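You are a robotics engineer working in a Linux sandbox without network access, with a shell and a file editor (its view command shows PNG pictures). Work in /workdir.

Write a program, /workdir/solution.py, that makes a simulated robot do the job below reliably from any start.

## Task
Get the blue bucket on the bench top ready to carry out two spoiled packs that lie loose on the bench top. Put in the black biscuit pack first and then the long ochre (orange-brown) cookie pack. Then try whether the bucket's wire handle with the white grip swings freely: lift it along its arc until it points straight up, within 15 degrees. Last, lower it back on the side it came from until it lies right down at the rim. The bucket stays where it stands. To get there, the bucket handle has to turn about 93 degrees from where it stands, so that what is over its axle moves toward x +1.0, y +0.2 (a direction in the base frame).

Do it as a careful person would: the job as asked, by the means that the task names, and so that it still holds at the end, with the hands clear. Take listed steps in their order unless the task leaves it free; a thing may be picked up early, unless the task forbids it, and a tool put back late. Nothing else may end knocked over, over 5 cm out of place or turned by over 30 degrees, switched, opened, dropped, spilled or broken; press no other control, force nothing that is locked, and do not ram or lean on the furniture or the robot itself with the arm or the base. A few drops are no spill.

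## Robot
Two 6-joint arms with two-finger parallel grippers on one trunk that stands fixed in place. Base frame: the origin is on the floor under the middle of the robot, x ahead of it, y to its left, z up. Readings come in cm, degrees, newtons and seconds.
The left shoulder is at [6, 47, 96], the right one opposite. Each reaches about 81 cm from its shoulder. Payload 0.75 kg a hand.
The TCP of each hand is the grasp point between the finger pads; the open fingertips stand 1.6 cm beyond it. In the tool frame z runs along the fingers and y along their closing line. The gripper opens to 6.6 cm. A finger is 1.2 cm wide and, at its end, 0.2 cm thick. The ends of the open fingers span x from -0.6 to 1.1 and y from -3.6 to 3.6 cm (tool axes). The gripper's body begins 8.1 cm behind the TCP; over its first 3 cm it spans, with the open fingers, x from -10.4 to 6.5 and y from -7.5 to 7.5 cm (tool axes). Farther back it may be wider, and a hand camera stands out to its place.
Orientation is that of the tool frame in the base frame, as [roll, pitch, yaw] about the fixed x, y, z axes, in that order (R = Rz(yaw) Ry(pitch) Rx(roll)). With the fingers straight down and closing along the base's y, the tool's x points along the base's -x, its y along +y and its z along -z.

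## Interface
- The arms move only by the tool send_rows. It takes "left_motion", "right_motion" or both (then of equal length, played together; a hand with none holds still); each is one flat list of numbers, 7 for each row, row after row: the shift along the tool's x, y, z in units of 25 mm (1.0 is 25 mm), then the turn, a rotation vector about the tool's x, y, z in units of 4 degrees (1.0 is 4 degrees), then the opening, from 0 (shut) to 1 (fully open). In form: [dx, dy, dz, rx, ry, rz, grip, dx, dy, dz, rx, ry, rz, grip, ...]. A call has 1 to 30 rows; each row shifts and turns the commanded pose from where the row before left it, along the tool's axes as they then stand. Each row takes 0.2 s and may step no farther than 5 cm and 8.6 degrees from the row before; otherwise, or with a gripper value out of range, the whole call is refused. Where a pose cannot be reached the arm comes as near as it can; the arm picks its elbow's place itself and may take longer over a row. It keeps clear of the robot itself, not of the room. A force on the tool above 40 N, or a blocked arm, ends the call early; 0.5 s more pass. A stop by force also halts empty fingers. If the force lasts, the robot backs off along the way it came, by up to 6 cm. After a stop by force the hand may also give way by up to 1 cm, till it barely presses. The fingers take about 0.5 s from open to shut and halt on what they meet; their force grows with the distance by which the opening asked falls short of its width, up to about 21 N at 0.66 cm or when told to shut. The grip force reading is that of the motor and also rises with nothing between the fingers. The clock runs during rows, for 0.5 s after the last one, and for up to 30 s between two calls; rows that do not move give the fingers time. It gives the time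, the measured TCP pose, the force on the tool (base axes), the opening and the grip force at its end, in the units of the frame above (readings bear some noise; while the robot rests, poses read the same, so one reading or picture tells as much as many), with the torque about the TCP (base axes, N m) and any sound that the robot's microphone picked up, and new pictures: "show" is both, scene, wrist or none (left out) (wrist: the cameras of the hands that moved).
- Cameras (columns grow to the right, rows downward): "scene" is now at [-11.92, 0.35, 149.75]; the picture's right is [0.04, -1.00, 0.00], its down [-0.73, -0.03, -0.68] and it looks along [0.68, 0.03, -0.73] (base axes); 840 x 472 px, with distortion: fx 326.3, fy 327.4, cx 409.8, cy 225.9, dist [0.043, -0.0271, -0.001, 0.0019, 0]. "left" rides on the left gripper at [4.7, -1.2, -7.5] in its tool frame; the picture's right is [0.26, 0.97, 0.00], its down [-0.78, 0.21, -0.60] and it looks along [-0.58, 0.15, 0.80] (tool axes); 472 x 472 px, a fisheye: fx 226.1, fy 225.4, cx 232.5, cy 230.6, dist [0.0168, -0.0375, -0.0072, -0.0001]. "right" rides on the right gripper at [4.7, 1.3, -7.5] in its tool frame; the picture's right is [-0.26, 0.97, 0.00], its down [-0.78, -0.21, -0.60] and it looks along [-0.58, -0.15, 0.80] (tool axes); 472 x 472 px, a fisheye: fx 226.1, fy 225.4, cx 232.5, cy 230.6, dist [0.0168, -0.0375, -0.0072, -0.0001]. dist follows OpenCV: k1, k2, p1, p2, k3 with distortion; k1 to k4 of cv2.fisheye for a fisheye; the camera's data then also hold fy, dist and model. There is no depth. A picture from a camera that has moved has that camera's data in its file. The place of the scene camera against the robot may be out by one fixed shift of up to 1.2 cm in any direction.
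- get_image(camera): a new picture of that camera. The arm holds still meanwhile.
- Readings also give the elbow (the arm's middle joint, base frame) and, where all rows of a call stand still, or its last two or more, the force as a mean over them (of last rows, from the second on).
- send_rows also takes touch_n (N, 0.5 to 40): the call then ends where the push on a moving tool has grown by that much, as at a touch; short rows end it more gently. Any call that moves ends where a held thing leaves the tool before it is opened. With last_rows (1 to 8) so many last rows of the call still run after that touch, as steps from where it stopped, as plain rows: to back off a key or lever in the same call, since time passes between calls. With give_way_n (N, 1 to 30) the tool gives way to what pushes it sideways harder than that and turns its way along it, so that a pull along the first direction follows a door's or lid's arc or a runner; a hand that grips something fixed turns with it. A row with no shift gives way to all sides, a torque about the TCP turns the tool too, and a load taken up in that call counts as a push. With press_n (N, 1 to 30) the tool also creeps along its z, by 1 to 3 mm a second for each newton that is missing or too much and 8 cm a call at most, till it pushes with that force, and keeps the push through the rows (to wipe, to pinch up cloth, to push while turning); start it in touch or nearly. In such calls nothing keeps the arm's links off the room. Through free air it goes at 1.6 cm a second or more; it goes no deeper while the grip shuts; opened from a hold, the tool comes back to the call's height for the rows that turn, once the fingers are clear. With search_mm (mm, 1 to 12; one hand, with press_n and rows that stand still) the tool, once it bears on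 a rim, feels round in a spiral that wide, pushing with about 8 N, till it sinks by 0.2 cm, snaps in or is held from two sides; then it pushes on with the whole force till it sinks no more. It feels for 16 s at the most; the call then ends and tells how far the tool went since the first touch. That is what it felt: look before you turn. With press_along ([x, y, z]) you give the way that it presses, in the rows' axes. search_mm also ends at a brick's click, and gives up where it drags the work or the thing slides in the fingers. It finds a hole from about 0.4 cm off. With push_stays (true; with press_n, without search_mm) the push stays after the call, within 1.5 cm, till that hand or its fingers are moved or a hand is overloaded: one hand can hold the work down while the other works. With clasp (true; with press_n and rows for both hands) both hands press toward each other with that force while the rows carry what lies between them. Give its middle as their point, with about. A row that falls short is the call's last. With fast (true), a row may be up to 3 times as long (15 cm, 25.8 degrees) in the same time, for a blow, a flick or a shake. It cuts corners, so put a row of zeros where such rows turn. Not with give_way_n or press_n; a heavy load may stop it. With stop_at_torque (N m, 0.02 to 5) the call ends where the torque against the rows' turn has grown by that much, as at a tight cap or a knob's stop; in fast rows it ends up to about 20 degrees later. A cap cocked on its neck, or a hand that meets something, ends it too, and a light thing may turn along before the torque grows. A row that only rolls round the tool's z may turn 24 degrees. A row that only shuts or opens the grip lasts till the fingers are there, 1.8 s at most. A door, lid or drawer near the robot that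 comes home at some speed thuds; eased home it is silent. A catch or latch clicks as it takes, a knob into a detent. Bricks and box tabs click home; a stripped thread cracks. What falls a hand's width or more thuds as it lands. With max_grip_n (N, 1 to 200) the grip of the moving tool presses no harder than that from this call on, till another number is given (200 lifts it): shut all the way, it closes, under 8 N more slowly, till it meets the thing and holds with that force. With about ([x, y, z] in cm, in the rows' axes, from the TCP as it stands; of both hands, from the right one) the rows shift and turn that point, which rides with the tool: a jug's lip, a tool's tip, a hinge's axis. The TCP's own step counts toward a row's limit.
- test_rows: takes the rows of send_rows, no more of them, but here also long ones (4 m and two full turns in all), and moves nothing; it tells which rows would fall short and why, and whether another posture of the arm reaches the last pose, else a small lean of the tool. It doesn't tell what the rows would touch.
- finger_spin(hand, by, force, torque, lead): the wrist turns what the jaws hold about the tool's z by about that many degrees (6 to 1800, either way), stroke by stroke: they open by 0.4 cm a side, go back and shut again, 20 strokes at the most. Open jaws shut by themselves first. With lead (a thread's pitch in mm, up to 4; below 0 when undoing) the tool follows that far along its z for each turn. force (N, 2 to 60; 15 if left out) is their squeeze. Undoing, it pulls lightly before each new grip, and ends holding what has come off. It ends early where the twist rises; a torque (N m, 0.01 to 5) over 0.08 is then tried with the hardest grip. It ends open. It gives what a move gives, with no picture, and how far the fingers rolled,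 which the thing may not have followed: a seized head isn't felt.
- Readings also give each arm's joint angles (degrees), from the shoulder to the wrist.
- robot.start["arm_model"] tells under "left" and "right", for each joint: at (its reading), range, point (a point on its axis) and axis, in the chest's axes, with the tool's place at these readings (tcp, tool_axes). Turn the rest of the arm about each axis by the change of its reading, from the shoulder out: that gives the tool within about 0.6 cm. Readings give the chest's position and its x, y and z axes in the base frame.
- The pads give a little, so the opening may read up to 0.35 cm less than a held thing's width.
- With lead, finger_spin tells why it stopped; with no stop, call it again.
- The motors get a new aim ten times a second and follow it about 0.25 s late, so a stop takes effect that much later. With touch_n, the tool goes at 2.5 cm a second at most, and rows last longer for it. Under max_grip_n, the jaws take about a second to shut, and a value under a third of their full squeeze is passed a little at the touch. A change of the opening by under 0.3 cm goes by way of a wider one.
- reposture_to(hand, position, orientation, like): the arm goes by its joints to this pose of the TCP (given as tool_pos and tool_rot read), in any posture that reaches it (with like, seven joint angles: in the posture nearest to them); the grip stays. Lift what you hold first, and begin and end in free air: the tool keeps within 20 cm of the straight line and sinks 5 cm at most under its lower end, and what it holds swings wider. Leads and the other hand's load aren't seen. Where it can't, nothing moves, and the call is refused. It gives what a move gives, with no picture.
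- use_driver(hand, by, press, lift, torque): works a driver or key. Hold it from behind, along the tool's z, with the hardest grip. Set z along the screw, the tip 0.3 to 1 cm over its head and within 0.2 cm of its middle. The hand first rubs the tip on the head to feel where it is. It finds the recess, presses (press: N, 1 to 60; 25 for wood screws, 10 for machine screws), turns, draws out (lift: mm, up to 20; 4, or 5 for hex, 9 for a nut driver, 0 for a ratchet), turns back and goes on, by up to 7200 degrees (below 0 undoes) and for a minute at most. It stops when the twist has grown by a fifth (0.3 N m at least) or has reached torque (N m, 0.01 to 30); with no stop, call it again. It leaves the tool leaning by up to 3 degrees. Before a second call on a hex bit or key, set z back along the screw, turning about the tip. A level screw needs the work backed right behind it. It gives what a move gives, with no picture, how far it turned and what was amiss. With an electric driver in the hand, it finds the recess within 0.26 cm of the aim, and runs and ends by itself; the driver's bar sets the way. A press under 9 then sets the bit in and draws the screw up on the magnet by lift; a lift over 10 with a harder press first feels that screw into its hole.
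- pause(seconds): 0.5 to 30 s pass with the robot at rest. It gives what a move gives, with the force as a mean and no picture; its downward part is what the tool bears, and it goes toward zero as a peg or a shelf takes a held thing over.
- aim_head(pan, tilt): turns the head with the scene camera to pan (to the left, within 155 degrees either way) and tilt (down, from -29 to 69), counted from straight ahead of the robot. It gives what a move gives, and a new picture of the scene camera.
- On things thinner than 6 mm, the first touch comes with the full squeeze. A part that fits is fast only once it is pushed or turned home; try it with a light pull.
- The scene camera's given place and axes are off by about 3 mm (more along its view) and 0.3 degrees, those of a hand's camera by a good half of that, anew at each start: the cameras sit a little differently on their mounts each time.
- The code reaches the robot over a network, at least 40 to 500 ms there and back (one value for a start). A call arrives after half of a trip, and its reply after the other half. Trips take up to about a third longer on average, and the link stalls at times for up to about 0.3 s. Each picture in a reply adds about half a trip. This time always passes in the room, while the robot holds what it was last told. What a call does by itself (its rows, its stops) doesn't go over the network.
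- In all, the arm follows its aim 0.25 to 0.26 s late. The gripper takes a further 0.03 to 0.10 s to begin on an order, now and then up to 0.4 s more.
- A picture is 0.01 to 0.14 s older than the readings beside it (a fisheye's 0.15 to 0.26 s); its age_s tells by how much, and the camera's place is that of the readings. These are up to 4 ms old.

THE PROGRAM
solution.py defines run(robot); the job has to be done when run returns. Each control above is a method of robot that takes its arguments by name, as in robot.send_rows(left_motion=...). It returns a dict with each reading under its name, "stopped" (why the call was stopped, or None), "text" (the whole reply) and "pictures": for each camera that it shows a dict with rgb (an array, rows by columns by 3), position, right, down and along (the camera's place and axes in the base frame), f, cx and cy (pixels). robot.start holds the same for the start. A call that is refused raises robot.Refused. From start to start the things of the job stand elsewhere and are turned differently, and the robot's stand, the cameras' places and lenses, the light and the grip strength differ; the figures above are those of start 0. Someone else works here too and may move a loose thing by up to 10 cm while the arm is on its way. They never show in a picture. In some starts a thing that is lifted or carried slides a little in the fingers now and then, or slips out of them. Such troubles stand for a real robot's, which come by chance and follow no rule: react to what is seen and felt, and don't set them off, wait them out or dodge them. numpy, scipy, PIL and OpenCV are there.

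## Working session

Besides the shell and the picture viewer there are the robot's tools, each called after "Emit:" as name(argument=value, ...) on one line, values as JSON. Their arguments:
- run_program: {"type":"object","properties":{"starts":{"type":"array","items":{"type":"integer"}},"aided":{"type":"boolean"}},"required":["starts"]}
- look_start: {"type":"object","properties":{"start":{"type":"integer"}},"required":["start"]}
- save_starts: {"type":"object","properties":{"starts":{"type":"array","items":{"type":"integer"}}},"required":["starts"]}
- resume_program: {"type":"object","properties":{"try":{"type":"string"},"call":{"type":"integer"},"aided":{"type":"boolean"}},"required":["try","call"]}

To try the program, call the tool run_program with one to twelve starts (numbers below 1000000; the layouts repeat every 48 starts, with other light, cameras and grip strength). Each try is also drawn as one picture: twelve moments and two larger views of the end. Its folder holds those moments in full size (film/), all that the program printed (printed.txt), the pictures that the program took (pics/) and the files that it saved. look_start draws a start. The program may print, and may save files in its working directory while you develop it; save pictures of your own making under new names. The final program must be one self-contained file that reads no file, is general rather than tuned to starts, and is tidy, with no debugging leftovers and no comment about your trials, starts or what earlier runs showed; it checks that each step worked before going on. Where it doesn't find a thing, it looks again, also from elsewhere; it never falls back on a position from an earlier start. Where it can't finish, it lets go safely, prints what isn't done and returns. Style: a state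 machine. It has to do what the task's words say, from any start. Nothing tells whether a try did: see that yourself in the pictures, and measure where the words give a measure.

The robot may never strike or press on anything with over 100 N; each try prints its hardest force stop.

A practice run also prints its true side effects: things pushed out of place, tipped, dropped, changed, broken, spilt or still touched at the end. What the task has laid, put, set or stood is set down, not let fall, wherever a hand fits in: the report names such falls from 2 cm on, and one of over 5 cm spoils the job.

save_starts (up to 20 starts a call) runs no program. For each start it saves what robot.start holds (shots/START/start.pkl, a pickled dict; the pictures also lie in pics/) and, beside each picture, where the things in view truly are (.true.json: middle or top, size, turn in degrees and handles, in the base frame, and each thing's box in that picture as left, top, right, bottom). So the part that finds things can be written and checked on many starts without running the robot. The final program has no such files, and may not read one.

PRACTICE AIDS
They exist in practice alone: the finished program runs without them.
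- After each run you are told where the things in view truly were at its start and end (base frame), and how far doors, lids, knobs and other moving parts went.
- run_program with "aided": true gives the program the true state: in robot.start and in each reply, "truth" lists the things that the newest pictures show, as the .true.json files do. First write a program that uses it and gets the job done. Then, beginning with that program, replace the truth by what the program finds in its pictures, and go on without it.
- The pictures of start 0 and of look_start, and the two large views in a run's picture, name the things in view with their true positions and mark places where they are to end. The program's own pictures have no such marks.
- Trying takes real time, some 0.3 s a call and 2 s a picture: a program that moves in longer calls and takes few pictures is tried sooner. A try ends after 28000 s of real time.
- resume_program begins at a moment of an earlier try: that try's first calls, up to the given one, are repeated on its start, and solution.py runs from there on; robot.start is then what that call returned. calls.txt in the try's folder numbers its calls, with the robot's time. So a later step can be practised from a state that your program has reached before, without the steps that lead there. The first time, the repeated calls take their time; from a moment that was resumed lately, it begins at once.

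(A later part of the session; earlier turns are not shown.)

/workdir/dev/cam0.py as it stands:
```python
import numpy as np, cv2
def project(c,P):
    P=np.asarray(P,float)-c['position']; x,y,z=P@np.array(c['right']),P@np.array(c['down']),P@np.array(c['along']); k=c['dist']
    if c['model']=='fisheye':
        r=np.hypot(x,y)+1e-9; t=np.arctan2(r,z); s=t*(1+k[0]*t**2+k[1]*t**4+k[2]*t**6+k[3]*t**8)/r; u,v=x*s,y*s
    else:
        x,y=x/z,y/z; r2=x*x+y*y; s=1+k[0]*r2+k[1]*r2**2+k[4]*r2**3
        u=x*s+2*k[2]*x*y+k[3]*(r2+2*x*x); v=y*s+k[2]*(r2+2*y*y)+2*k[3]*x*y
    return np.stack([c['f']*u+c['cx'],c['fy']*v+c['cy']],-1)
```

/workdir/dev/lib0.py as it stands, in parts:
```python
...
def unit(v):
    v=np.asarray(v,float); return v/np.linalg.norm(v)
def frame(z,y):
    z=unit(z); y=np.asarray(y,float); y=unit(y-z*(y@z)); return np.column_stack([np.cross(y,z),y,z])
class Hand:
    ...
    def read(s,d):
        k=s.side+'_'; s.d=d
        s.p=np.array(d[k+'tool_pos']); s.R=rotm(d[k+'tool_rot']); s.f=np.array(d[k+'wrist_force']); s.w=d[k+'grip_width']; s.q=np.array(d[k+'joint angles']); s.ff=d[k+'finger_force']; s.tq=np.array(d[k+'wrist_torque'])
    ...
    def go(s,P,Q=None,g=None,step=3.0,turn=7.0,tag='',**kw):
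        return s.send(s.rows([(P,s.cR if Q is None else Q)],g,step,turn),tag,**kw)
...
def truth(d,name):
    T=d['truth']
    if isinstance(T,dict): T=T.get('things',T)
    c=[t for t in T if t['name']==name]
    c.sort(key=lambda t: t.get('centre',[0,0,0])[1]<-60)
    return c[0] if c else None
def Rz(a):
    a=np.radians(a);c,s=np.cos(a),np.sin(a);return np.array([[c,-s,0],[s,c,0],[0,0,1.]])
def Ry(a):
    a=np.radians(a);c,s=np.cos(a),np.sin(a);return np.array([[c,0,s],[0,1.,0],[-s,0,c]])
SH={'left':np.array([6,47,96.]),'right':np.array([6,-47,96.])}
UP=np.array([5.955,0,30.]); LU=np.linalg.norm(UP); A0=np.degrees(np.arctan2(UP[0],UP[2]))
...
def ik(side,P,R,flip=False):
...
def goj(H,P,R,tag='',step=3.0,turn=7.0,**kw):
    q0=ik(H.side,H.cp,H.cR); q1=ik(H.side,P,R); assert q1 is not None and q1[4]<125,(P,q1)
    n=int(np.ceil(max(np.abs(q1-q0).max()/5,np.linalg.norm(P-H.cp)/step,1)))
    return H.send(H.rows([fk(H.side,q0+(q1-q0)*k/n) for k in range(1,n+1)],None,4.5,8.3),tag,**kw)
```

View /workdir/dev/z.png

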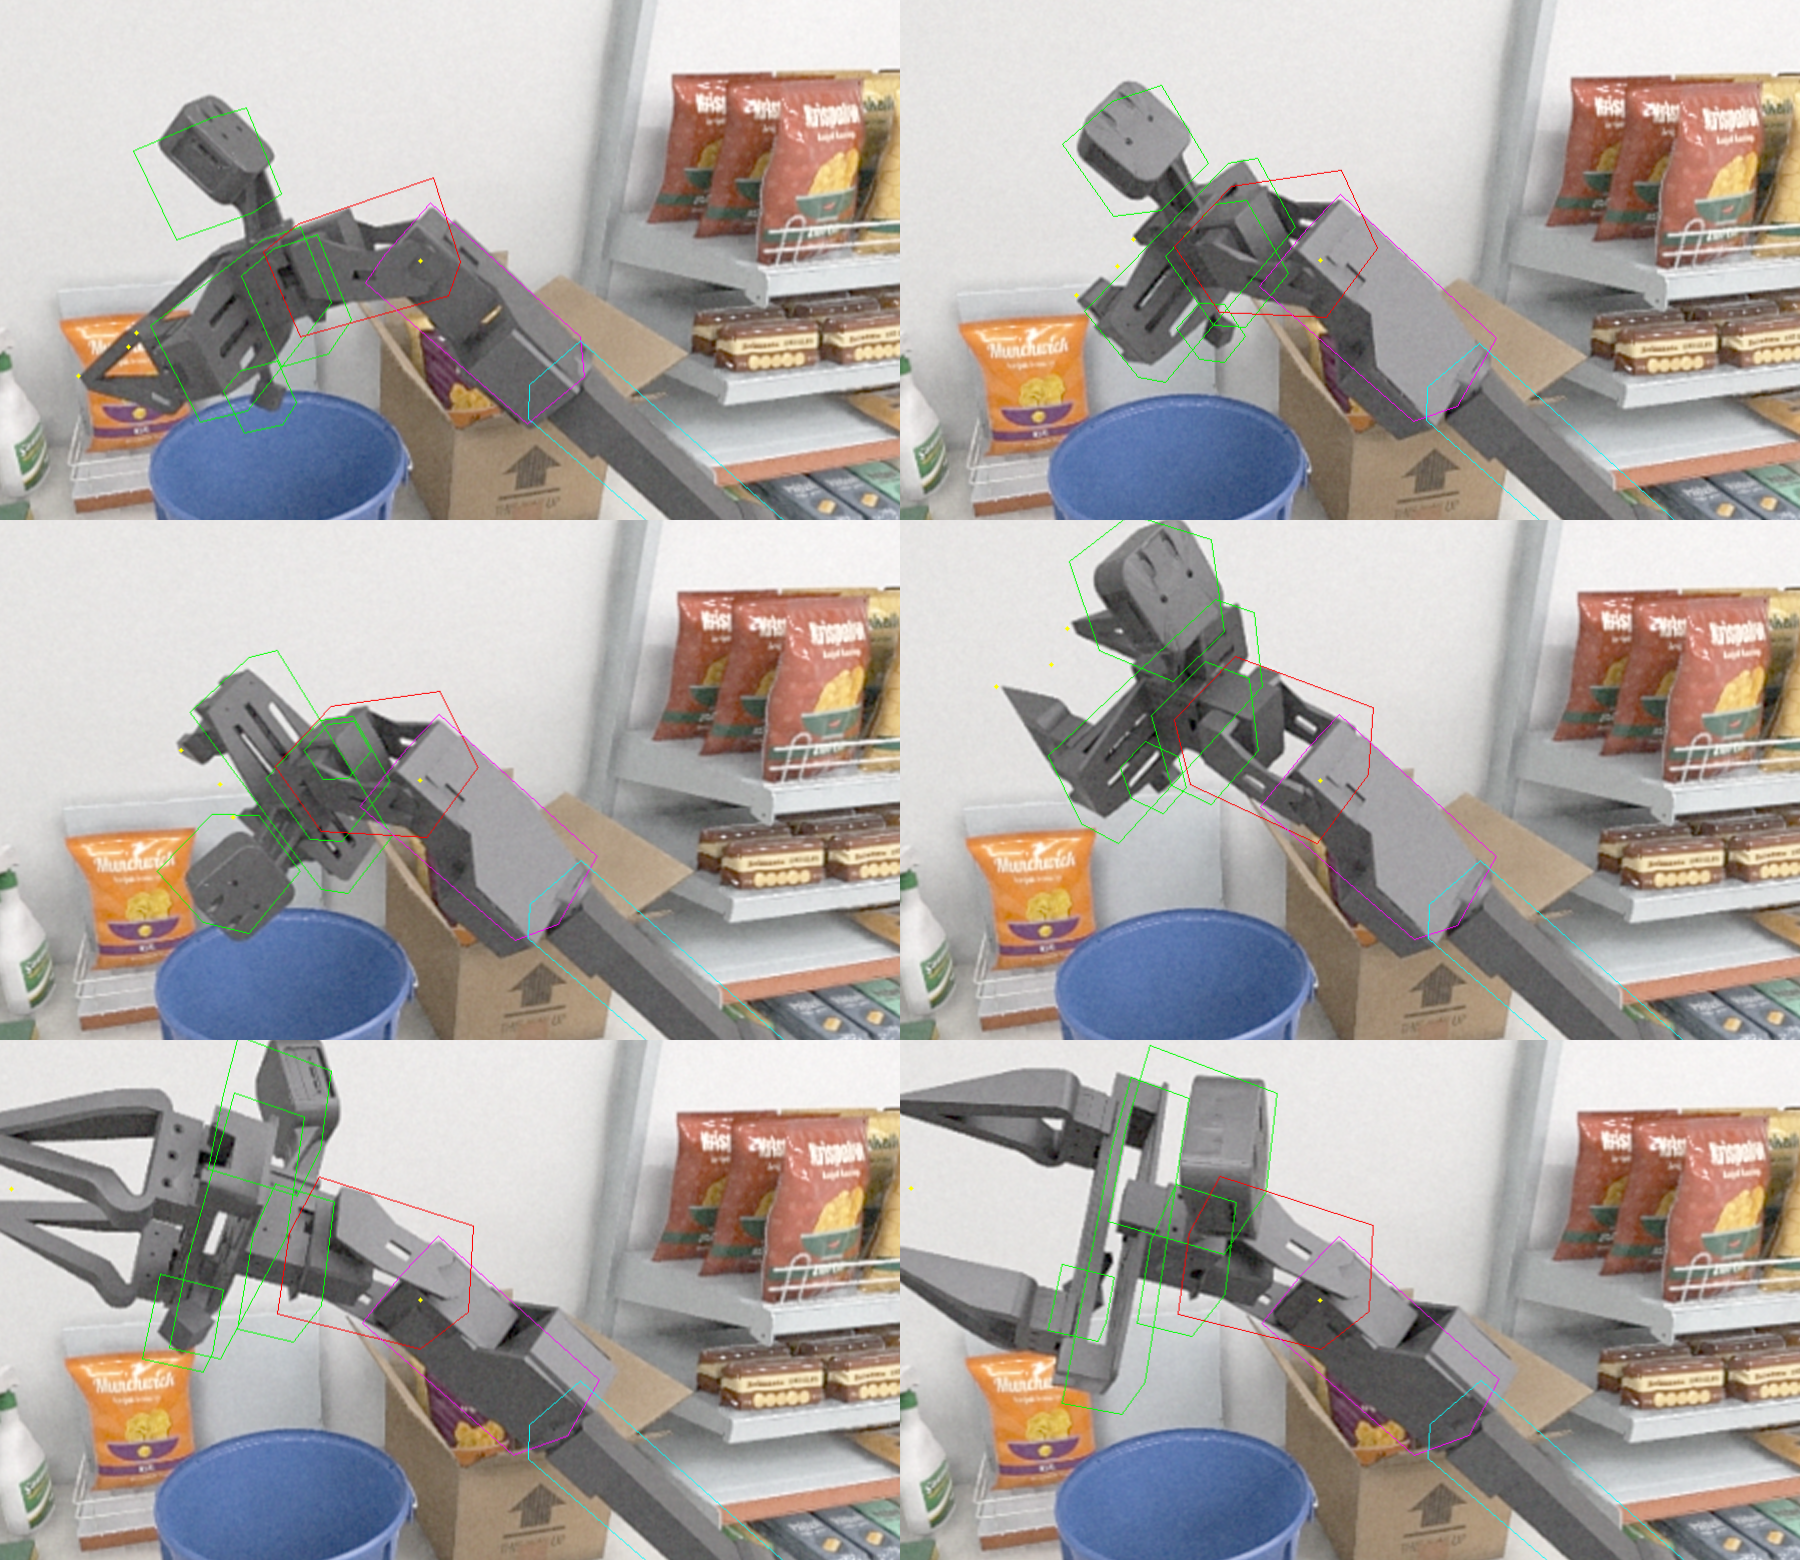

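```bash
cd /workdir; cat >> dev/cam0.py <<'E'
def rays(c,uv):
    uv=np.asarray(uv,float).reshape(-1,2); u=(uv[:,0]-c['cx'])/c['f']; v=(uv[:,1]-c['cy'])/c['fy']; k=c['dist']
    if c['model']=='fisheye':
        td=np.hypot(u,v)+1e-9; t=td.copy()
        for i in range(12): t=np.minimum(td/(1+k[0]*t**2+k[1]*t**4+k[2]*t**6+k[3]*t**8),1.4)
        d=np.stack([u/td*np.sin(t),v/td*np.sin(t),np.cos(t)],-1)
    else:
        x,y=u.copy(),v.copy()
        for i in range(10):
            r2=x*x+y*y; s=1+k[0]*r2+k[1]*r2**2+k[4]*r2**3
            x,y=(u-2*k[2]*x*y-k[3]*(r2+2*x*x))/s,(v-k[2]*(r2+2*y*y)-2*k[3]*x*y)/s
        d=np.stack([x,y,np.ones_like(x)],-1); d/=np.linalg.norm(d,axis=1)[:,None]
    return d@np.array([c['right'],c['down'],c['along']])
E
cat > dev/fitb.py <<'E'
import sys,json,os; sys.path.insert(0,'dev')
from lib0 import *; from cam0 import *
from scipy.optimize import least_squares
def bluemask(rgb):
    f=cv2.GaussianBlur(rgb.astype(np.float32),(0,0),0.7)+4
    m=((f[...,2]>1.45*f[...,0])&(f[...,2]>1.25*f[...,1])).astype(np.uint8)
    n,l,st,_=cv2.connectedComponentsWithStats(m); return (l==1+np.argmax(st[1:,4])).astype(np.uint8)
D=[]
for s in range(36):
    d=pickle.load(open(f'shots/{s}/start.pkl','rb')); c=d['pictures']['scene']
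    b=[t for t in json.load(open(f'shots/{s}/pics/000_scene.true.json'))['things'] if t['name']=='bucket'][0]
    m=bluemask(c['rgb']); ct=max(cv2.findContours(m,0,1)[0],key=len)[:,0].astype(float)
    D.append((c,b,ct))
ang=np.radians(np.arange(0,360,3.)); N=np.stack([np.cos(ang),np.sin(ang)],1)
def model(g,b):
    r0,r1,z1,sp,sw=g; az=ang-np.radians(b['yaw']+90); az=(az+np.pi)%(2*np.pi)-np.pi
    rr=r1+sp*np.exp(-(az/sw)**2); C=np.array(b['centre'][:2]); P=[np.c_[C+N*r0,np.full(len(N),85.2)]]
    for t in np.radians(np.arange(-45,181,22.5)): P.append(np.c_[C+N*(rr[:,None]+0.45*np.cos(t)),np.full(len(N),z1+0.45*np.sin(t))])
    return np.vstack(P)
sel=(np.degrees(ang)>200)&(np.degrees(ang)<340)|(np.abs(np.degrees(ang)-90)<35)
def res(x,one=None):
    o=[]
    for i,(c,b,ct) in enumerate(D):
        if one is not None and i!=one: continue
        u=project(c,model(x[:5],b)-x[5:8]); o.append(((u@N.T).max(0)-(ct@N.T).max(0)-0.5)[sel])
    return np.concatenate(o)
r=least_squares(res,[9,13,111,1,0.3,0,0,0],loss='soft_l1'); print(r.x,np.std(r.fun))
g=r.x[:5]
for i in range(0,36,2):
    r=least_squares(lambda x:res(np.r_[g,x],i),[0,0,0],loss='soft_l1'); print(i,r.x,np.std(r.fun).round(2))
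E
python3 dev/fitb.py
```

```text
[  8.73  13.39 113.26   1.18   0.26  -0.3   -0.03   2.43] 12.758868259394955
0 [-33.79  -5.79  19.07] 6.63
2 [-0.12  0.71  2.66] 0.41
4 [-0.05 -0.86  2.81] 0.53
6 [-1.12  0.08  2.45] 0.3
8 [-2.12 -0.09  2.71] 0.4
10 [0.92 0.6  1.98] 0.79
12 [0.35 0.43 1.52] 0.54
14 [ 0.02 -0.2   2.22] 0.39
16 [-1.03 -1.16  2.68] 0.3
18 [0.04 0.34 2.96] 0.32
20 [-39.19   1.25  19.53] 6.95
22 [-0.52 -0.02  2.1 ] 0.4
24 [1.02 0.26 2.12] 0.28
26 [-0.96  0.09  2.77] 0.52
28 [-0.27 -0.82  2.2 ] 0.39
30 [0.68 0.3  1.71] 0.54
32 [ 0.45 -1.02  2.33] 0.47
34 [ 0.06 -0.07  2.69] 0.39
```

```bash
cd /workdir; sed -i 's/    n,l,st,_=cv2.connectedComponentsWithStats(m); return (l==1+np.argmax(st\[1:,4\])).astype(np.uint8)/    m=cv2.morphologyEx(m,cv2.MORPH_CLOSE,np.ones((5,5))); n,l,st,_=cv2.connectedComponentsWithStats(m); return (l==1+np.argmax(st[1:,4])).astype(np.uint8)/; s/range(0,36,2)/range(0,36)/' dev/fitb.py; python3 dev/fitb.py
```

```text
[  8.77  13.42 113.68   1.19   0.27  -0.43  -0.04   2.93] 2.42762274609374
0 [ 0.6  -0.71  2.76] 0.39
1 [-1.51  0.35  2.56] 0.47
2 [-0.59  0.71  3.34] 0.38
3 [-0.05 -0.12  3.18] 0.48
4 [-0.68 -0.82  3.5 ] 0.55
5 [-1.24 -0.29  2.92] 0.4
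6 [-1.69  0.08  3.15] 0.3
7 [0.33 0.01 3.36] 0.44
8 [-2.77 -0.13  3.42] 0.35
9 [-0.3  -0.48  2.68] 0.43
10 [0.46 0.64 2.65] 0.75
11 [-0.71  0.44  3.07] 0.37
12 [-0.12  0.47  2.2 ] 0.53
13 [ 0.05 -0.29  2.56] 0.65
14 [-0.42 -0.19  2.89] 0.37
15 [-0.39 -0.09  3.39] 0.37
16 [-1.6  -1.18  3.38] 0.27
17 [-1.25 -0.32  3.37] 0.41
18 [-0.56  0.26  3.66] 0.34
19 [0.01 0.93 2.73] 0.4
20 [-0.22  0.11  2.31] 0.45
21 [-1.49 -0.37  3.17] 0.27
22 [-1.15 -0.07  2.8 ] 0.37
23 [-1.26  0.47  2.57] 0.31
24 [0.49 0.27 2.81] 0.3
25 [0.12 0.95 3.4 ] 0.45
26 [-1.55  0.08  3.48] 0.49
27 [-1.38 -0.1   3.51] 0.23
28 [-0.68 -0.89  2.87] 0.35
29 [-0.29 -0.41  3.23] 0.38
30 [0.15 0.23 2.39] 0.54
31 [ 0.42 -0.39  2.81] 0.43
32 [ 0.02 -1.07  3.  ] 0.47
33 [0.51 0.84 2.94] 0.39
34 [-0.53  0.03  3.39] 0.42
35 [-0.12  0.29  3.27] 0.36
```

```bash
cd /workdir; python3 - <<'E'
exec(open('dev/fitb.py').read().split('r=least_squares')[0])
def allres(x):
    sh=x[5:].reshape(-1,3)
    return np.concatenate([res(np.r_[x[:5],sh[i]],i) for i in range(36)]+[sh.mean(0)*200])
from scipy.sparse import lil_matrix
n=sel.sum(); S=lil_matrix((36*n+3,5+108)); S[:,:5]=1
for i in range(36): S[i*n:(i+1)*n,5+3*i:8+3*i]=1
S[-3:,:]=1
r=least_squares(allres,np.r_[9,13,111,1,0.3,np.zeros(108)],loss='soft_l1',max_nfev=12); print(r.x[:5],np.std(r.fun)); sh=r.x[5:].reshape(-1,3); print(sh.std(0),np.abs(sh).max(0))
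E
```

```text
[ 10.3   13.37 110.97   0.93   0.27] 0.27284194447781684
[0.75 0.54 0.36] [1.6  1.25 0.73]
```

```bash
cd /workdir
cat > dev/optplace.py <<'E'
import sys; sys.path.insert(0,'dev')
from lib0 import *
import itertools
from scipy.optimize import minimize
def edges(lo,hi,step=1.5):
    P=[]
    for a in range(3):
        n=int(np.ceil((hi[a]-lo[a])/step))+1; o=[i for i in range(3) if i!=a]
        for u in (lo[o[0]],hi[o[0]]):
            for v in (lo[o[1]],hi[o[1]]):
                p=np.zeros((n,3)); p[:,a]=np.linspace(lo[a],hi[a],n); p[:,o[0]]=u; p[:,o[1]]=v; P.append(p)
    return np.unique(np.vstack(P),axis=0)
HAND=np.vstack([edges((-2.2,-7.3,-10.2),(2.6,7.3,-7)),edges((-10.4,-2.2,-13),(-6,2.2,-8.5)),edges((3.5,0,-9.3),(6.3,2.6,-7)),edges((-2.2,-2.2,-14),(2.6,2.2,-10)),edges((-2,-6.5,-7),(3.2,6.5,-5)),edges((-.6,-3.6,0),(1.1,3.6,1.6))])
WR=edges((-1.8,-2.8,-1.2),(2.3,2.8,7)); LF=edges((-1.8,-2.5,-10),(1.8,3.5,1.2)); UF=edges((-1.8,-1.8,8),(1.8,1.8,20))
def inside(P,B):
    r=np.hypot(P[:,0]-B[0],P[:,1]-B[1]); z=P[:,2]
    return r,z
def clear(P,B,force_in=False):
    r,z=inside(P,B); zz=np.clip(z,85,111.5); rw=10.2+(zz-85)/26.5*2.7; hw=np.where(z>109.5,0.5,0.15); rw=rw+hw-0.15
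    d=np.hypot(np.maximum(np.abs(r-rw)-hw,0),np.maximum(z-111.5,0))
    if force_in: d=np.where((z<111.5)&(r>rw-hw),-np.minimum(r-rw+hw,111.5-z),d)
    return d
def solve(D,e,beta,L=16,Hh=7.5,T=4.5,t0=0,mode='low',margin=1.0,dz=0):
    B=SH['right'][:2]+[D,0]
    ax=np.array([-np.sin(np.radians(beta)),0,np.cos(np.radians(beta))]); up=np.cross(ax,[0,1,0])
    pk=edges((-L/2+1,-T/2+.5,-Hh/2+.3),(L/2-1,T/2-.5,Hh/2-.3),8); pk=np.vstack([pk,[[L/2,0,Hh/2],[L/2,0,-Hh/2]]]); C=ax*e+np.array([0,0,dz]); PK=C+pk@np.array([ax,[0,1,0],up])
    def geo(q):
        W=Rz(q[0]); E=SH['right']+W@Ry(q[1])@UP; F=W@Ry(q[1]+q[2]); P=E+F[:,2]*30; F2=F@Rz(q[3]); F3=F2@Ry(q[4]); R=F3@Rz(q[5]); T=P+R[:,2]*20
        return T,R,np.vstack([HAND@R.T+T,WR@F3.T+P]),np.vstack([LF@F2.T+P,UF@F.T+E]),PK@R.T+T
    def con(q):
        T,R,h,a,p=geo(q); return np.r_[clear(h,B,1)-margin,clear(a,B,1)[:0],rimclear(a,B)-margin,clear(p,B,1),p[:,2]-85.6]
    def rimclear(a,B):
        r,z=inside(a,B); return np.where(z>111,np.hypot(r-13.35,z-111)-.5,np.where(r>13.35,np.maximum(r-13.85,0)-(111-z)*2,12.85-r))
    def cost(q):
        T,R,h,a,p=geo(q); return (T+R@C)[2]
    best=None
    for th,tau in ((20,30),(25,50),(15,10)):
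        w=min(60.2,np.hypot(D-20*np.sin(np.radians(tau)),24)); Wp=SH['right']+[np.sqrt(w*w-24**2),0,24]; R=Ry(180-tau)
        q=ik('right',Wp+R[:,2]*20,R); q[5]=t0
        r=minimize(cost,q,method='SLSQP',constraints={'type':'ineq','fun':con},bounds=[(-30,30),(-50,69),(22,170),(-90,90),(-100,124),(-200,200)],options={'maxiter':80})
        if con(r.x).min()>-.05 and (best is None or r.fun<best.fun): best=r
    if best is None: return 'none'
    T,R,h,a,p=geo(best.x); return f"com {best.fun-85.6:5.1f} low {p[:,2].min()-85.6:4.1f} tcp {T-np.r_[B,85.6]} tilt {np.degrees(np.arccos(-R[2,2])):3.0f} packtilt {np.degrees(np.arccos(-(R@ax)[2])):3.0f} q {best.x.round(0)}"
if __name__=='__main__':
  for D in (50,54,58,61,64,66,68,71,74):
    print('D',D)
    for e,beta,dz in ((0,90,1),(4.5,90,1),(5.5,45,0),(5.5,30,0),(6,0,0),(5.5,-40,0)):
        print('  ',e,beta,solve(D,e,beta,dz=dz))
E
OMP_NUM_THREADS=1 python3 dev/optplace.py
```

```text
D 50
   0 90 com   4.3 low  0.5 tcp [-1.84  0.17  5.28] tilt   1 packtilt  90 q [-0. 28. 79.  1. 73.  0.]
   4.5 90 com   4.2 low  0.0 tcp [-2.11 -0.03  5.43] tilt   3 packtilt  87 q [ 0. 30. 76. -0. 78.  0.]
   5.5 45 com   7.2 low  0.0 tcp [-4.39 -1.82 10.33] tilt  27 packtilt  55 q [ -8.  38.  56.  14. 109. -67.]
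   5.5 30 com   7.5 low  0.0 tcp [-0.92  3.91 12.03] tilt  34 packtilt  34 q [-8. 19. 87. 35. 65. 32.]
   6 0 com   7.0 low  0.0 tcp [-0.49  1.8  12.23] tilt  29 packtilt  29 q [-8. 19. 85. 29. 65. 17.]
   5.5 -40 com   8.0 low -0.0 tcp [ 5.58  0.   13.5 ] tilt  40 packtilt   0 q [ 0. 16. 91.  0. 33.  0.]
D 54
   0 90 com   5.7 low  1.8 tcp [-3.35 -0.47  6.73] tilt   4 packtilt  94 q [-1. 30. 73.  0. 74. -0.]
   4.5 90 com   5.5 low  0.4 tcp [-5.43  0.77  7.27] tilt  10 packtilt  80 q [ 0. 36. 63.  2. 92. 13.]
   5.5 45 com   7.2 low  0.0 tcp [-0.49  4.72 10.33] tilt  27 packtilt  55 q [-0. 22. 82. 18. 54. 38.]
   5.5 30 com   7.5 low  0.0 tcp [ 0.06  4.02 12.03] tilt  34 packtilt  34 q [-5. 24. 80. 31. 59. 49.]
   6 0 com   7.0 low  0.0 tcp [-0.31  1.84 12.23] tilt  29 packtilt  29 q [-7. 25. 75. 27. 65. 25.]
   5.5 -40 com   8.0 low  0.0 tcp [ 5.69  0.   13.5 ] tilt  40 packtilt   0 q [ 0. 24. 79.  0. 37.  0.]
D 58
   0 90 com   6.9 low  2.4 tcp [-3.03 -0.47  7.92] tilt   9 packtilt  99 q [-0. 35. 62. -0. 74.  6.]
   4.5 90 com   7.1 low  3.3 tcp [-3.88 -0.47  7.91] tilt   3 packtilt  93 q [-0. 38. 56. -0. 83.  5.]
   5.5 45 com   7.3 low  0.0 tcp [-2.7   2.89 10.3 ] tilt  22 packtilt  56 q [-4. 33. 64. 20. 72.  5.]
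   5.5 30 com   7.5 low  0.0 tcp [ 1.62  2.79 11.73] tilt  34 packtilt  40 q [-0. 28. 72. 12. 47. 78.]
   6 0 com   7.0 low -0.0 tcp [ 0.22  1.85 12.23] tilt  29 packtilt  29 q [-4. 31. 66. 20. 61. 46.]
   5.5 -40 com   8.0 low -0.0 tcp [ 5.67  0.   13.5 ] tilt  40 packtilt   0 q [ 0. 32. 65.  0. 43.  0.]
D 61
   0 90 com   7.8 low  3.2 tcp [-2.92 -0.48  8.81] tilt  10 packtilt 100 q [-0. 42. 48.  0. 79.  6.]
   4.5 90 com   8.5 low  4.5 tcp [-3.84  0.06  9.15] tilt   5 packtilt  94 q [-0. 46. 40.  1. 89. 12.]
   5.5 45 com   7.2 low  0.0 tcp [ 1.14  4.2  10.31] tilt  25 packtilt  56 q [ 4. 40. 52.  1. 63. 72.]
   5.5 30 com   7.5 low  0.0 tcp [ 2.    2.31 11.66] tilt  34 packtilt  41 q [ 1. 35. 61.  3. 51. 93.]
   6 0 com   7.0 low -0.0 tcp [-0.27  1.85 12.23] tilt  29 packtilt  29 q [-6. 42. 46. 24. 75. 33.]
   5.5 -40 com   8.0 low -0.0 tcp [ 3.09 -0.   13.5 ] tilt  40 packtilt   0 q [-0. 33. 63. -0. 43. -0.]
D 64
   0 90 com   9.0 low  3.5 tcp [-1.77 -0.49  9.97] tilt  19 packtilt 109 q [-0. 47. 39.  0. 76.  4.]
   4.5 90 com  10.3 low  5.2 tcp [-2.57  0.11 10.2 ] tilt  14 packtilt 103 q [-0. 52. 28.  0. 86. 12.]
   5.5 45 com   7.4 low  0.0 tcp [-2.48  1.   10.38] tilt  14 packtilt  58 q [-0. 51. 28.  3. 86. 18.]
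   5.5 30 com   7.6 low  0.0 tcp [ 2.2   2.39 11.9 ] tilt  32 packtilt  38 q [  2.  46.  41.  -0.  61. 103.]
   6 0 com   7.0 low -0.0 tcp [ 0.68 -1.74 12.23] tilt  29 packtilt  29 q [  1.  46.  39. -11.  68. -68.]
   5.5 -40 com   7.6 low  0.0 tcp [ 1.76 -0.58 11.91] tilt  34 packtilt  39 q [-0. 43. 47. -0. 56. 66.]
D 66
   0 90 com  10.1 low  3.9 tcp [-0.88 -0.49 10.96] tilt  26 packtilt 116 q [-0. 49. 35. -0. 70.  2.]
   4.5 90 com  12.2 low  6.8 tcp [-0.49  3.46 12.01] tilt  27 packtilt 104 q [ 1. 54. 24.  8. 77. 41.]
   5.5 45 com  14.3 low  7.7 tcp [-0.33  4.53 16.76] tilt  33 packtilt  63 q [-0. 51. 22. 13. 77. 45.]
   5.5 30 com   9.5 low  1.9 tcp [-0.63  4.02 13.15] tilt  28 packtilt  48 q [ 0. 54. 22. 12. 79. 41.]
   6 0 com   7.1 low -0.0 tcp [ 1.12 -1.15 12.28] tilt  30 packtilt  30 q [ -1.  55.  23.  -0.  73. -84.]
   5.5 -40 com   8.0 low -0.0 tcp [ 2.85  2.22 13.5 ] tilt  40 packtilt   0 q [ 2. 48. 38. -0. 55.  0.]
D 68
   0 90 com  11.3 low  4.7 tcp [-0.45 -0.22 12.14] tilt  31 packtilt 121 q [-0. 55. 22. -0. 72.  4.]
   4.5 90 com  20.0 low 12.9 tcp [-0.49 -1.65 18.14] tilt  37 packtilt 126 q [-0. 50. 22. -5. 71. -7.]
   5.5 45 com  21.1 low 14.5 tcp [-9.34 -0.   23.32] tilt  21 packtilt  66 q [-0. 42. 22.  0. 95. -0.]
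   5.5 30 com  23.7 low 18.6 tcp [-0.61 -0.66 24.73] tilt  50 packtilt  79 q [-2. 38. 39.  4. 54.  4.]
   6 0 com   8.6 low  0.0 tcp [-0.2  -0.93 13.65] tilt  33 packtilt  33 q [  0.  54.  22.  -3.  71. -14.]
   5.5 -40 com   8.1 low -0.0 tcp [ 1.65 -0.21 13.58] tilt  39 packtilt   1 q [-0. 54. 25. -0. 63. -0.]
D 71
   0 90 com  19.1 low 11.5 tcp [ 0.52  0.   19.75] tilt  50 packtilt 140 q [-0. 52. 22.  0. 56. -0.]
   4.5 90 com  22.9 low 15.2 tcp [ 0.11 -1.68 20.29] tilt  50 packtilt 137 q [  0.  51.  22.  -6.  57. -11.]
   5.5 45 com  24.6 low 20.4 tcp [-5.13  5.81 24.94] tilt  45 packtilt  87 q [ 0. 45. 22. 18. 72.  3.]
   5.5 30 com  21.1 low 13.9 tcp [-9.16 -0.   23.88] tilt  30 packtilt  60 q [-0. 43. 22.  0. 85. -0.]
   6 0 com  23.0 low 14.5 tcp [-10.74   1.53  27.48] tilt  42 packtilt  42 q [ 3. 25. 51. -6. 63. 11.]
   5.5 -40 com  13.6 low  5.0 tcp [ 1.3  -0.   18.99] tilt  52 packtilt  12 q [ 0. 53. 22. -0. 53. -1.]
D 74
   0 90 com  25.6 low 18.0 tcp [-5.68 -1.16 26.27] tilt  50 packtilt 140 q [-1. 44. 24. -0. 62.  0.]
   4.5 90 com  26.4 low 19.3 tcp [-9.03 -0.   24.38] tilt  38 packtilt 128 q [-0. 44. 22.  0. 76. -0.]
   5.5 45 com  23.0 low 17.9 tcp [-10.01   0.    23.88] tilt  35 packtilt  80 q [ 0. 43. 23. -0. 78. -0.]
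   5.5 30 com  22.6 low 16.3 tcp [-9.11 -1.31 24.52] tilt  40 packtilt  70 q [-1. 41. 28. -0. 72.  0.]
   6 0 com  19.7 low 11.1 tcp [-9.01 -0.   24.42] tilt  39 packtilt  39 q [-0. 44. 22.  0. 75. -0.]
   5.5 -40 com  19.9 low 11.7 tcp [-8.09  0.   25.35] tilt  42 packtilt   2 q [ 0. 44. 22.  0. 72. -0.]
```

```bash
cd /workdir
python3 - <<'E'
import json
for s in range(36):
    T={}
    for c in ('scene','left','right'):
        for t in json.load(open(f'shots/{s}/pics/000_{c}.true.json'))['things']: T.setdefault(t['name'],t)
    print(s,[(n[-14:],t.get('pivot',t.get('centre')),t.get('now')) for n,t in T.items() if 'pack' not in n and 'bucket' not in n])
E
cat > dev/e4.py <<'E'
def run(robot):
    L=Hand(robot,'left'); R=Hand(robot,'right')
    b=truth(robot.start,'bucket'); B=np.array(b['centre']); B[2]=109.5
    az=np.radians(b['yaw']-90); u=np.array([np.cos(az),np.sin(az),0]); a=np.array([-u[1],u[0],0]); Z=np.array([0,0,1.])
    k=0
    def shot(P,Q):
        nonlocal k
        d=goj(L,P,Q,show='both'); pickle.dump(d,open(f'show{k}.pkl','wb')); k+=1
    r=unit((B-SH['left'])*[1,1,0]); y=np.array([-r[1],r[0],0])
    shot(B-r*20+Z*12,frame(r*.5-Z,y))
    shot(B-r*10+Z*9,frame(r*.3-Z,y))
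    shot(B+u*13+Z*6,frame(r*.1-Z,y))
    shot(B+u*22+Z*3,frame(-u-Z*.5,-a))
    shot(B+u*20-Z*.5,frame(-u,Z))
    shot(B+u*16.5-Z*.0,frame(-u,Z))
    n=unit(u+a)
    L.go(B+u*22,frame(-u,Z))
    shot(B+n*20,frame(-unit(n+u),Z))
    shot(B+n*16,frame(-unit(n+u),Z))
E
cat dev/lib0.py dev/e4.py > solution.py
```

```text
0 [('rton left flap', [68.7, -37.0, 104.8], 52.3)]
1 [('rton left flap', [58.7, -42.0, 104.8], 52.3), ('print key', [64.0, 49.5, 93.3], -0.0), ('clear key', [64.0, 44.5, 93.3], -0.0)]
2 [('rton left flap', [63.7, -47.0, 104.8], 52.3)]
3 [('rton left flap', [58.7, -42.0, 104.8], 52.3), ('print key', [64.0, 49.5, 93.3], -0.0), ('clear key', [64.0, 44.5, 93.3], -0.0)]
4 [('rton left flap', [58.7, -42.0, 104.8], 52.3), ('clear key', [64.0, 44.5, 93.3], -0.0), ('print key', [64.0, 49.5, 93.3], -0.0)]
5 [('rton left flap', [63.7, -42.0, 104.8], 52.3)]
6 [('rton left flap', [63.7, -37.0, 104.8], 52.3)]
7 [('rton left flap', [58.7, -42.0, 104.8], 52.3), ('print key', [64.0, 49.5, 93.3], -0.0), ('clear key', [64.0, 44.5, 93.3], -0.0)]
8 [('rton left flap', [63.7, -32.0, 104.8], 52.3)]
9 [('rton left flap', [58.7, -42.0, 104.8], 52.3), ('clear key', [64.0, 44.5, 93.3], -0.0), ('print key', [64.0, 49.5, 93.3], -0.0)]
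10 [('rton left flap', [63.7, -47.0, 104.8], 52.3)]
11 [('rton left flap', [63.7, -57.0, 104.8], 52.3)]
12 [('rton left flap', [58.7, -42.0, 104.8], 52.3), ('print key', [64.0, 49.5, 93.3], -0.0), ('clear key', [64.0, 44.5, 93.3], -0.0)]
13 [('rton left flap', [63.7, -47.0, 104.8], 52.3)]
14 [('rton left flap', [58.7, -37.0, 104.8], 52.3), ('clear key', [64.0, 49.5, 93.3], -0.0), ('print key', [64.0, 54.5, 93.3], -0.0), ('checked cloth', [58.5, 29.4, 86.9], None)]
15 [('rton left flap', [58.7, -32.0, 104.8], 52.3), ('clear key', [64.0, 54.5, 93.3], -0.0), ('checked cloth', [58.5, 34.4, 86.9], None), ('print key', [64.0, 59.5, 93.3], -0.0)]
16 [('rton left flap', [58.7, -37.0, 104.8], 52.3), ('clear key', [64.0, 49.5, 93.3], -0.0), ('print key', [64.0, 54.5, 93.3], -0.0), ('checked cloth', [58.5, 29.4, 86.9], None)]
17 [('rton left flap', [63.7, -47.0, 104.8], 52.3)]
18 [('rton left flap', [58.7, -32.0, 104.8], 52.3), ('clear key', [64.0, 54.5, 93.3], -0.0), ('checked cloth', [58.5, 34.4, 86.9], None), ('print key', [64.0, 59.5, 93.3], -0.0)]
19 [('rton left flap', [63.7, -37.0, 104.8], 52.3), ('clear key', [69.0, 49.5, 93.3], -0.0)]
20 [('rton left flap', [58.7, -42.0, 104.8], 52.3), ('clear key', [64.0, 44.5, 93.3], -0.0), ('print key', [64.0, 49.5, 93.3], -0.0)]
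21 [('rton left flap', [58.7, -52.0, 104.8], 52.3), ('print key', [64.0, 39.5, 93.3], -0.0), ('clear key', [64.0, 34.5, 93.3], -0.0)]
22 [('rton left flap', [63.7, -32.0, 104.8], 52.3)]
23 [('rton left flap', [63.7, -37.0, 104.8], 52.3)]
24 [('rton left flap', [63.7, -37.0, 104.8], 52.3)]
25 [('rton left flap', [63.7, -47.0, 104.8], 52.3)]
26 [('rton left flap', [68.7, -37.0, 104.8], 52.3)]
27 [('rton left flap', [58.7, -32.0, 104.8], 52.3), ('clear key', [64.0, 54.5, 93.3], -0.0), ('checked cloth', [58.5, 34.4, 86.9], None), ('print key', [64.0, 59.5, 93.3], -0.0)]
28 [('rton left flap', [58.7, -37.0, 104.8], 52.3), ('clear key', [64.0, 49.5, 93.3], -0.0), ('print key', [64.0, 54.5, 93.3], -0.0), ('checked cloth', [58.5, 29.4, 86.9], None)]
29 [('rton left flap', [58.7, -37.0, 104.8], 52.3), ('clear key', [64.0, 49.5, 93.3], -0.0), ('print key', [64.0, 54.5, 93.3], -0.0), ('checked cloth', [58.5, 29.4, 86.9], None)]
30 [('rton left flap', [58.7, -32.0, 104.8], 52.3), ('clear key', [64.0, 54.5, 93.3], -0.0), ('checked cloth', [58.5, 34.4, 86.9], None), ('print key', [64.0, 59.5, 93.3], -0.0)]
31 [('rton left flap', [58.7, -32.0, 104.8], 52.3), ('clear key', [64.0, 54.5, 93.3], -0.0), ('checked cloth', [58.5, 34.4, 86.9], None), ('print key', [64.0, 59.5, 93.3], -0.0)]
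32 [('rton left flap', [58.7, -32.0, 104.8], 52.3), ('clear key', [64.0, 54.5, 93.3], -0.0), ('checked cloth', [58.5, 34.4, 86.9], None), ('print key', [64.0, 59.5, 93.3], -0.0)]
33 [('rton left flap', [63.7, -42.0, 104.8], 52.3)]
34 [('rton left flap', [58.7, -42.0, 104.8], 52.3), ('print key', [64.0, 49.5, 93.3], -0.0), ('clear key', [64.0, 44.5, 93.3], -0.0)]
35 [('rton left flap', [58.7, -42.0, 104.8], 52.3), ('print key', [64.0, 49.5, 93.3], -0.0), ('clear key', [64.0, 44.5, 93.3], -0.0)]
```

Emit:
run_program(starts=[11], aided=true)

```text
start 11: the program crashed; ended at 3 s after 1 calls; force stops 0; side effects: none; picture: runs/006_start11/film.png
truly, at the start (base frame, cm): chocolate biscuit pack middle [44.7, -32.7, 88.7], turned 9.0 degrees; bucket middle [42.2, -3.2, 98.2], turned 179.0 degrees; cookie pack middle [41.6, 25.6, 88.3], turned 75.0 degrees; bucket handle middle [42.4, 10.1, 108.8], turned to 93.0 degrees (shut 93.0, open -93.0); stock carton left flap middle [58.8, -57.0, 108.6], turned to 52.3 degrees (shut -90.0, open 60.0)
truly, at the end (base frame, cm): chocolate biscuit pack middle [44.7, -32.7, 88.7], turned 9.0 degrees; bucket middle [42.2, -3.2, 98.2], turned 179.0 degrees; cookie pack middle [41.6, 25.6, 88.3], turned 75.0 degrees; bucket handle middle [42.4, 10.1, 108.8], turned to 93.0 degrees (shut 93.0, open -93.0); stock carton left flap middle [58.8, -57.0, 108.6], turned to 52.3 degrees (shut -90.0, open 60.0)
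truly, parts that move: bucket handle turns from 93 (shut) to -93 (open) degrees: 93 at the start, 93 to 93 on the way, 93 at the end; stock carton left flap turns from -90 (shut) to 60 (open) degrees: 52.3 at the start, 52.3 to 52.3 on the way, 52.3 at the end
 left t 3.0 p [ 30.3   13.45 121.28] err [-0.2   0.43 -0.22] rerr [0.8  0.03 0.43] f [ -8.5  12.4 -12.3] tq [0.34 0.11 0.1 ] w 6.6 0.1 q [54.4 -0.4  0.  64.2 -0.6 90.3  0.3]  
Traceback (most recent call last):
  File "solution.py", line 81, in run
    shot(B-r*10+Z*9,frame(r*.3-Z,y))
    ~~~~^^^^^^^^^^^^^^^^^^^^^^^^^^^^
  File "solution.py", line 78, in shot
    d=goj(L,P,Q,show='both'); pickle.dump(d,open(f'show{k}.pkl','wb')); k+=1
  File "solution.py", line 68, in goj
    q0=ik(H.side,H.cp,H.cR); q1=ik(H.side,P,R); assert q1 is not None and q1[4]<125,(P,q1)
                                                       ^^^^^^^^^^^^^^^^^^^^^^^^^^^^
AssertionError: (array([ 36.35,   4.91, 118.5 ]), None)
```

```bash
cd /workdir
sed -i 's/frame(r\*.3-Z,y)/frame(r*.6-Z,y)/; s/frame(r\*.1-Z,y)/frame(r*.25-Z,y)/' dev/e4.py; cat dev/lib0.py dev/e4.py > solution.py
```

```text
(no output)
```

Emit:
run_program(starts=[11], aided=true)

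```text
start 11: the program crashed; ended at 5 s after 2 calls; force stops 0; side effects: none; picture: runs/007_start11/film.png
truly, at the start (base frame, cm): chocolate biscuit pack middle [44.7, -32.7, 88.7], turned 9.0 degrees; bucket middle [42.2, -3.2, 98.2], turned 179.0 degrees; cookie pack middle [41.6, 25.6, 88.3], turned 75.0 degrees; bucket handle middle [42.4, 10.1, 108.8], turned to 93.0 degrees (shut 93.0, open -93.0); stock carton left flap middle [58.8, -57.0, 108.6], turned to 52.3 degrees (shut -90.0, open 60.0)
truly, at the end (base frame, cm): chocolate biscuit pack middle [44.7, -32.7, 88.7], turned 9.0 degrees; bucket middle [42.2, -3.2, 98.2], turned 179.0 degrees; cookie pack middle [41.6, 25.6, 88.3], turned 75.0 degrees; bucket handle middle [42.4, 10.1, 108.8], turned to 93.0 degrees (shut 93.0, open -93.0); stock carton left flap middle [58.8, -57.0, 108.6], turned to 52.3 degrees (shut -90.0, open 60.0); checked cloth middle [63.5, 9.4, 86.9], its own corners [[60.6, 8.6, 85.1], [66.9, 2.8, 85.3], [57.6, 7.1, 85.2], [61.0, 22.9, 85.5]], 17% lying open
truly, parts that move: bucket handle turns from 93 (shut) to -93 (open) degrees: 93 at the start, 93 to 93 on the way, 93 at the end; stock carton left flap turns from -90 (shut) to 60 (open) degrees: 52.3 at the start, 52.3 to 52.3 on the way, 52.3 at the end
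 left t 3.2 p [ 30.23  13.25 121.33] err [-0.27  0.23 -0.17] rerr [ 0.96 -0.19  0.16] f [-6.  10.1 -8.2] tq [0.33 0.25 0.  ] w 6.6 0.1 q [54.8  0.   0.  63.7 -0.9 90.5  0.3]  
 left t 4.9 p [ 36.11   5.13 118.21] err [-0.24  0.22 -0.29] rerr [1.18 0.   0.11] f [-12.2  16.3 -12.9] tq [0.44 0.25 0.02] w 6.6 0.0 q [54.6 16.6  0.  48.8 -0.9 84.6  0.1]  
Traceback (most recent call last):
  File "solution.py", line 82, in run
    shot(B+u*13+Z*6,frame(r*.25-Z,y))
    ~~~~^^^^^^^^^^^^^^^^^^^^^^^^^^^^^
  File "solution.py", line 78, in shot
    d=goj(L,P,Q,show='both'); pickle.dump(d,open(f'show{k}.pkl','wb')); k+=1
  File "solution.py", line 68, in goj
    q0=ik(H.side,H.cp,H.cR); q1=ik(H.side,P,R); assert q1 is not None and q1[4]<125,(P,q1)
                                                       ^^^^^^^^^^^^^^^^^^^^^^^^^^^^
AssertionError: (array([ 42.43,   9.8 , 115.5 ]), None)
```

```bash
cd /workdir; python3 - <<'E'
import cv2,numpy as np
o=[]
for s,x0,x1 in ((11,380,840),(22,380,840),(11,60,520),(22,60,520)):
    im=cv2.imread(f'shots/{s}/pics/000_scene.png')[0:330,x0:x1]; im=cv2.resize(im,None,fx=2,fy=2,interpolation=cv2.INTER_CUBIC)
    for x in range(x0+(-x0)%50,x1,50): cv2.line(im,((x-x0)*2,0),((x-x0)*2,8),(0,255,255)); cv2.putText(im,str(x),((x-x0)*2,20),0,.4,(0,0,255))
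    o.append(im)
cv2.imwrite('dev/z.png',np.vstack([np.hstack(o[:2]),np.hstack(o[2:])]))
E
```

```text
(no output)
```

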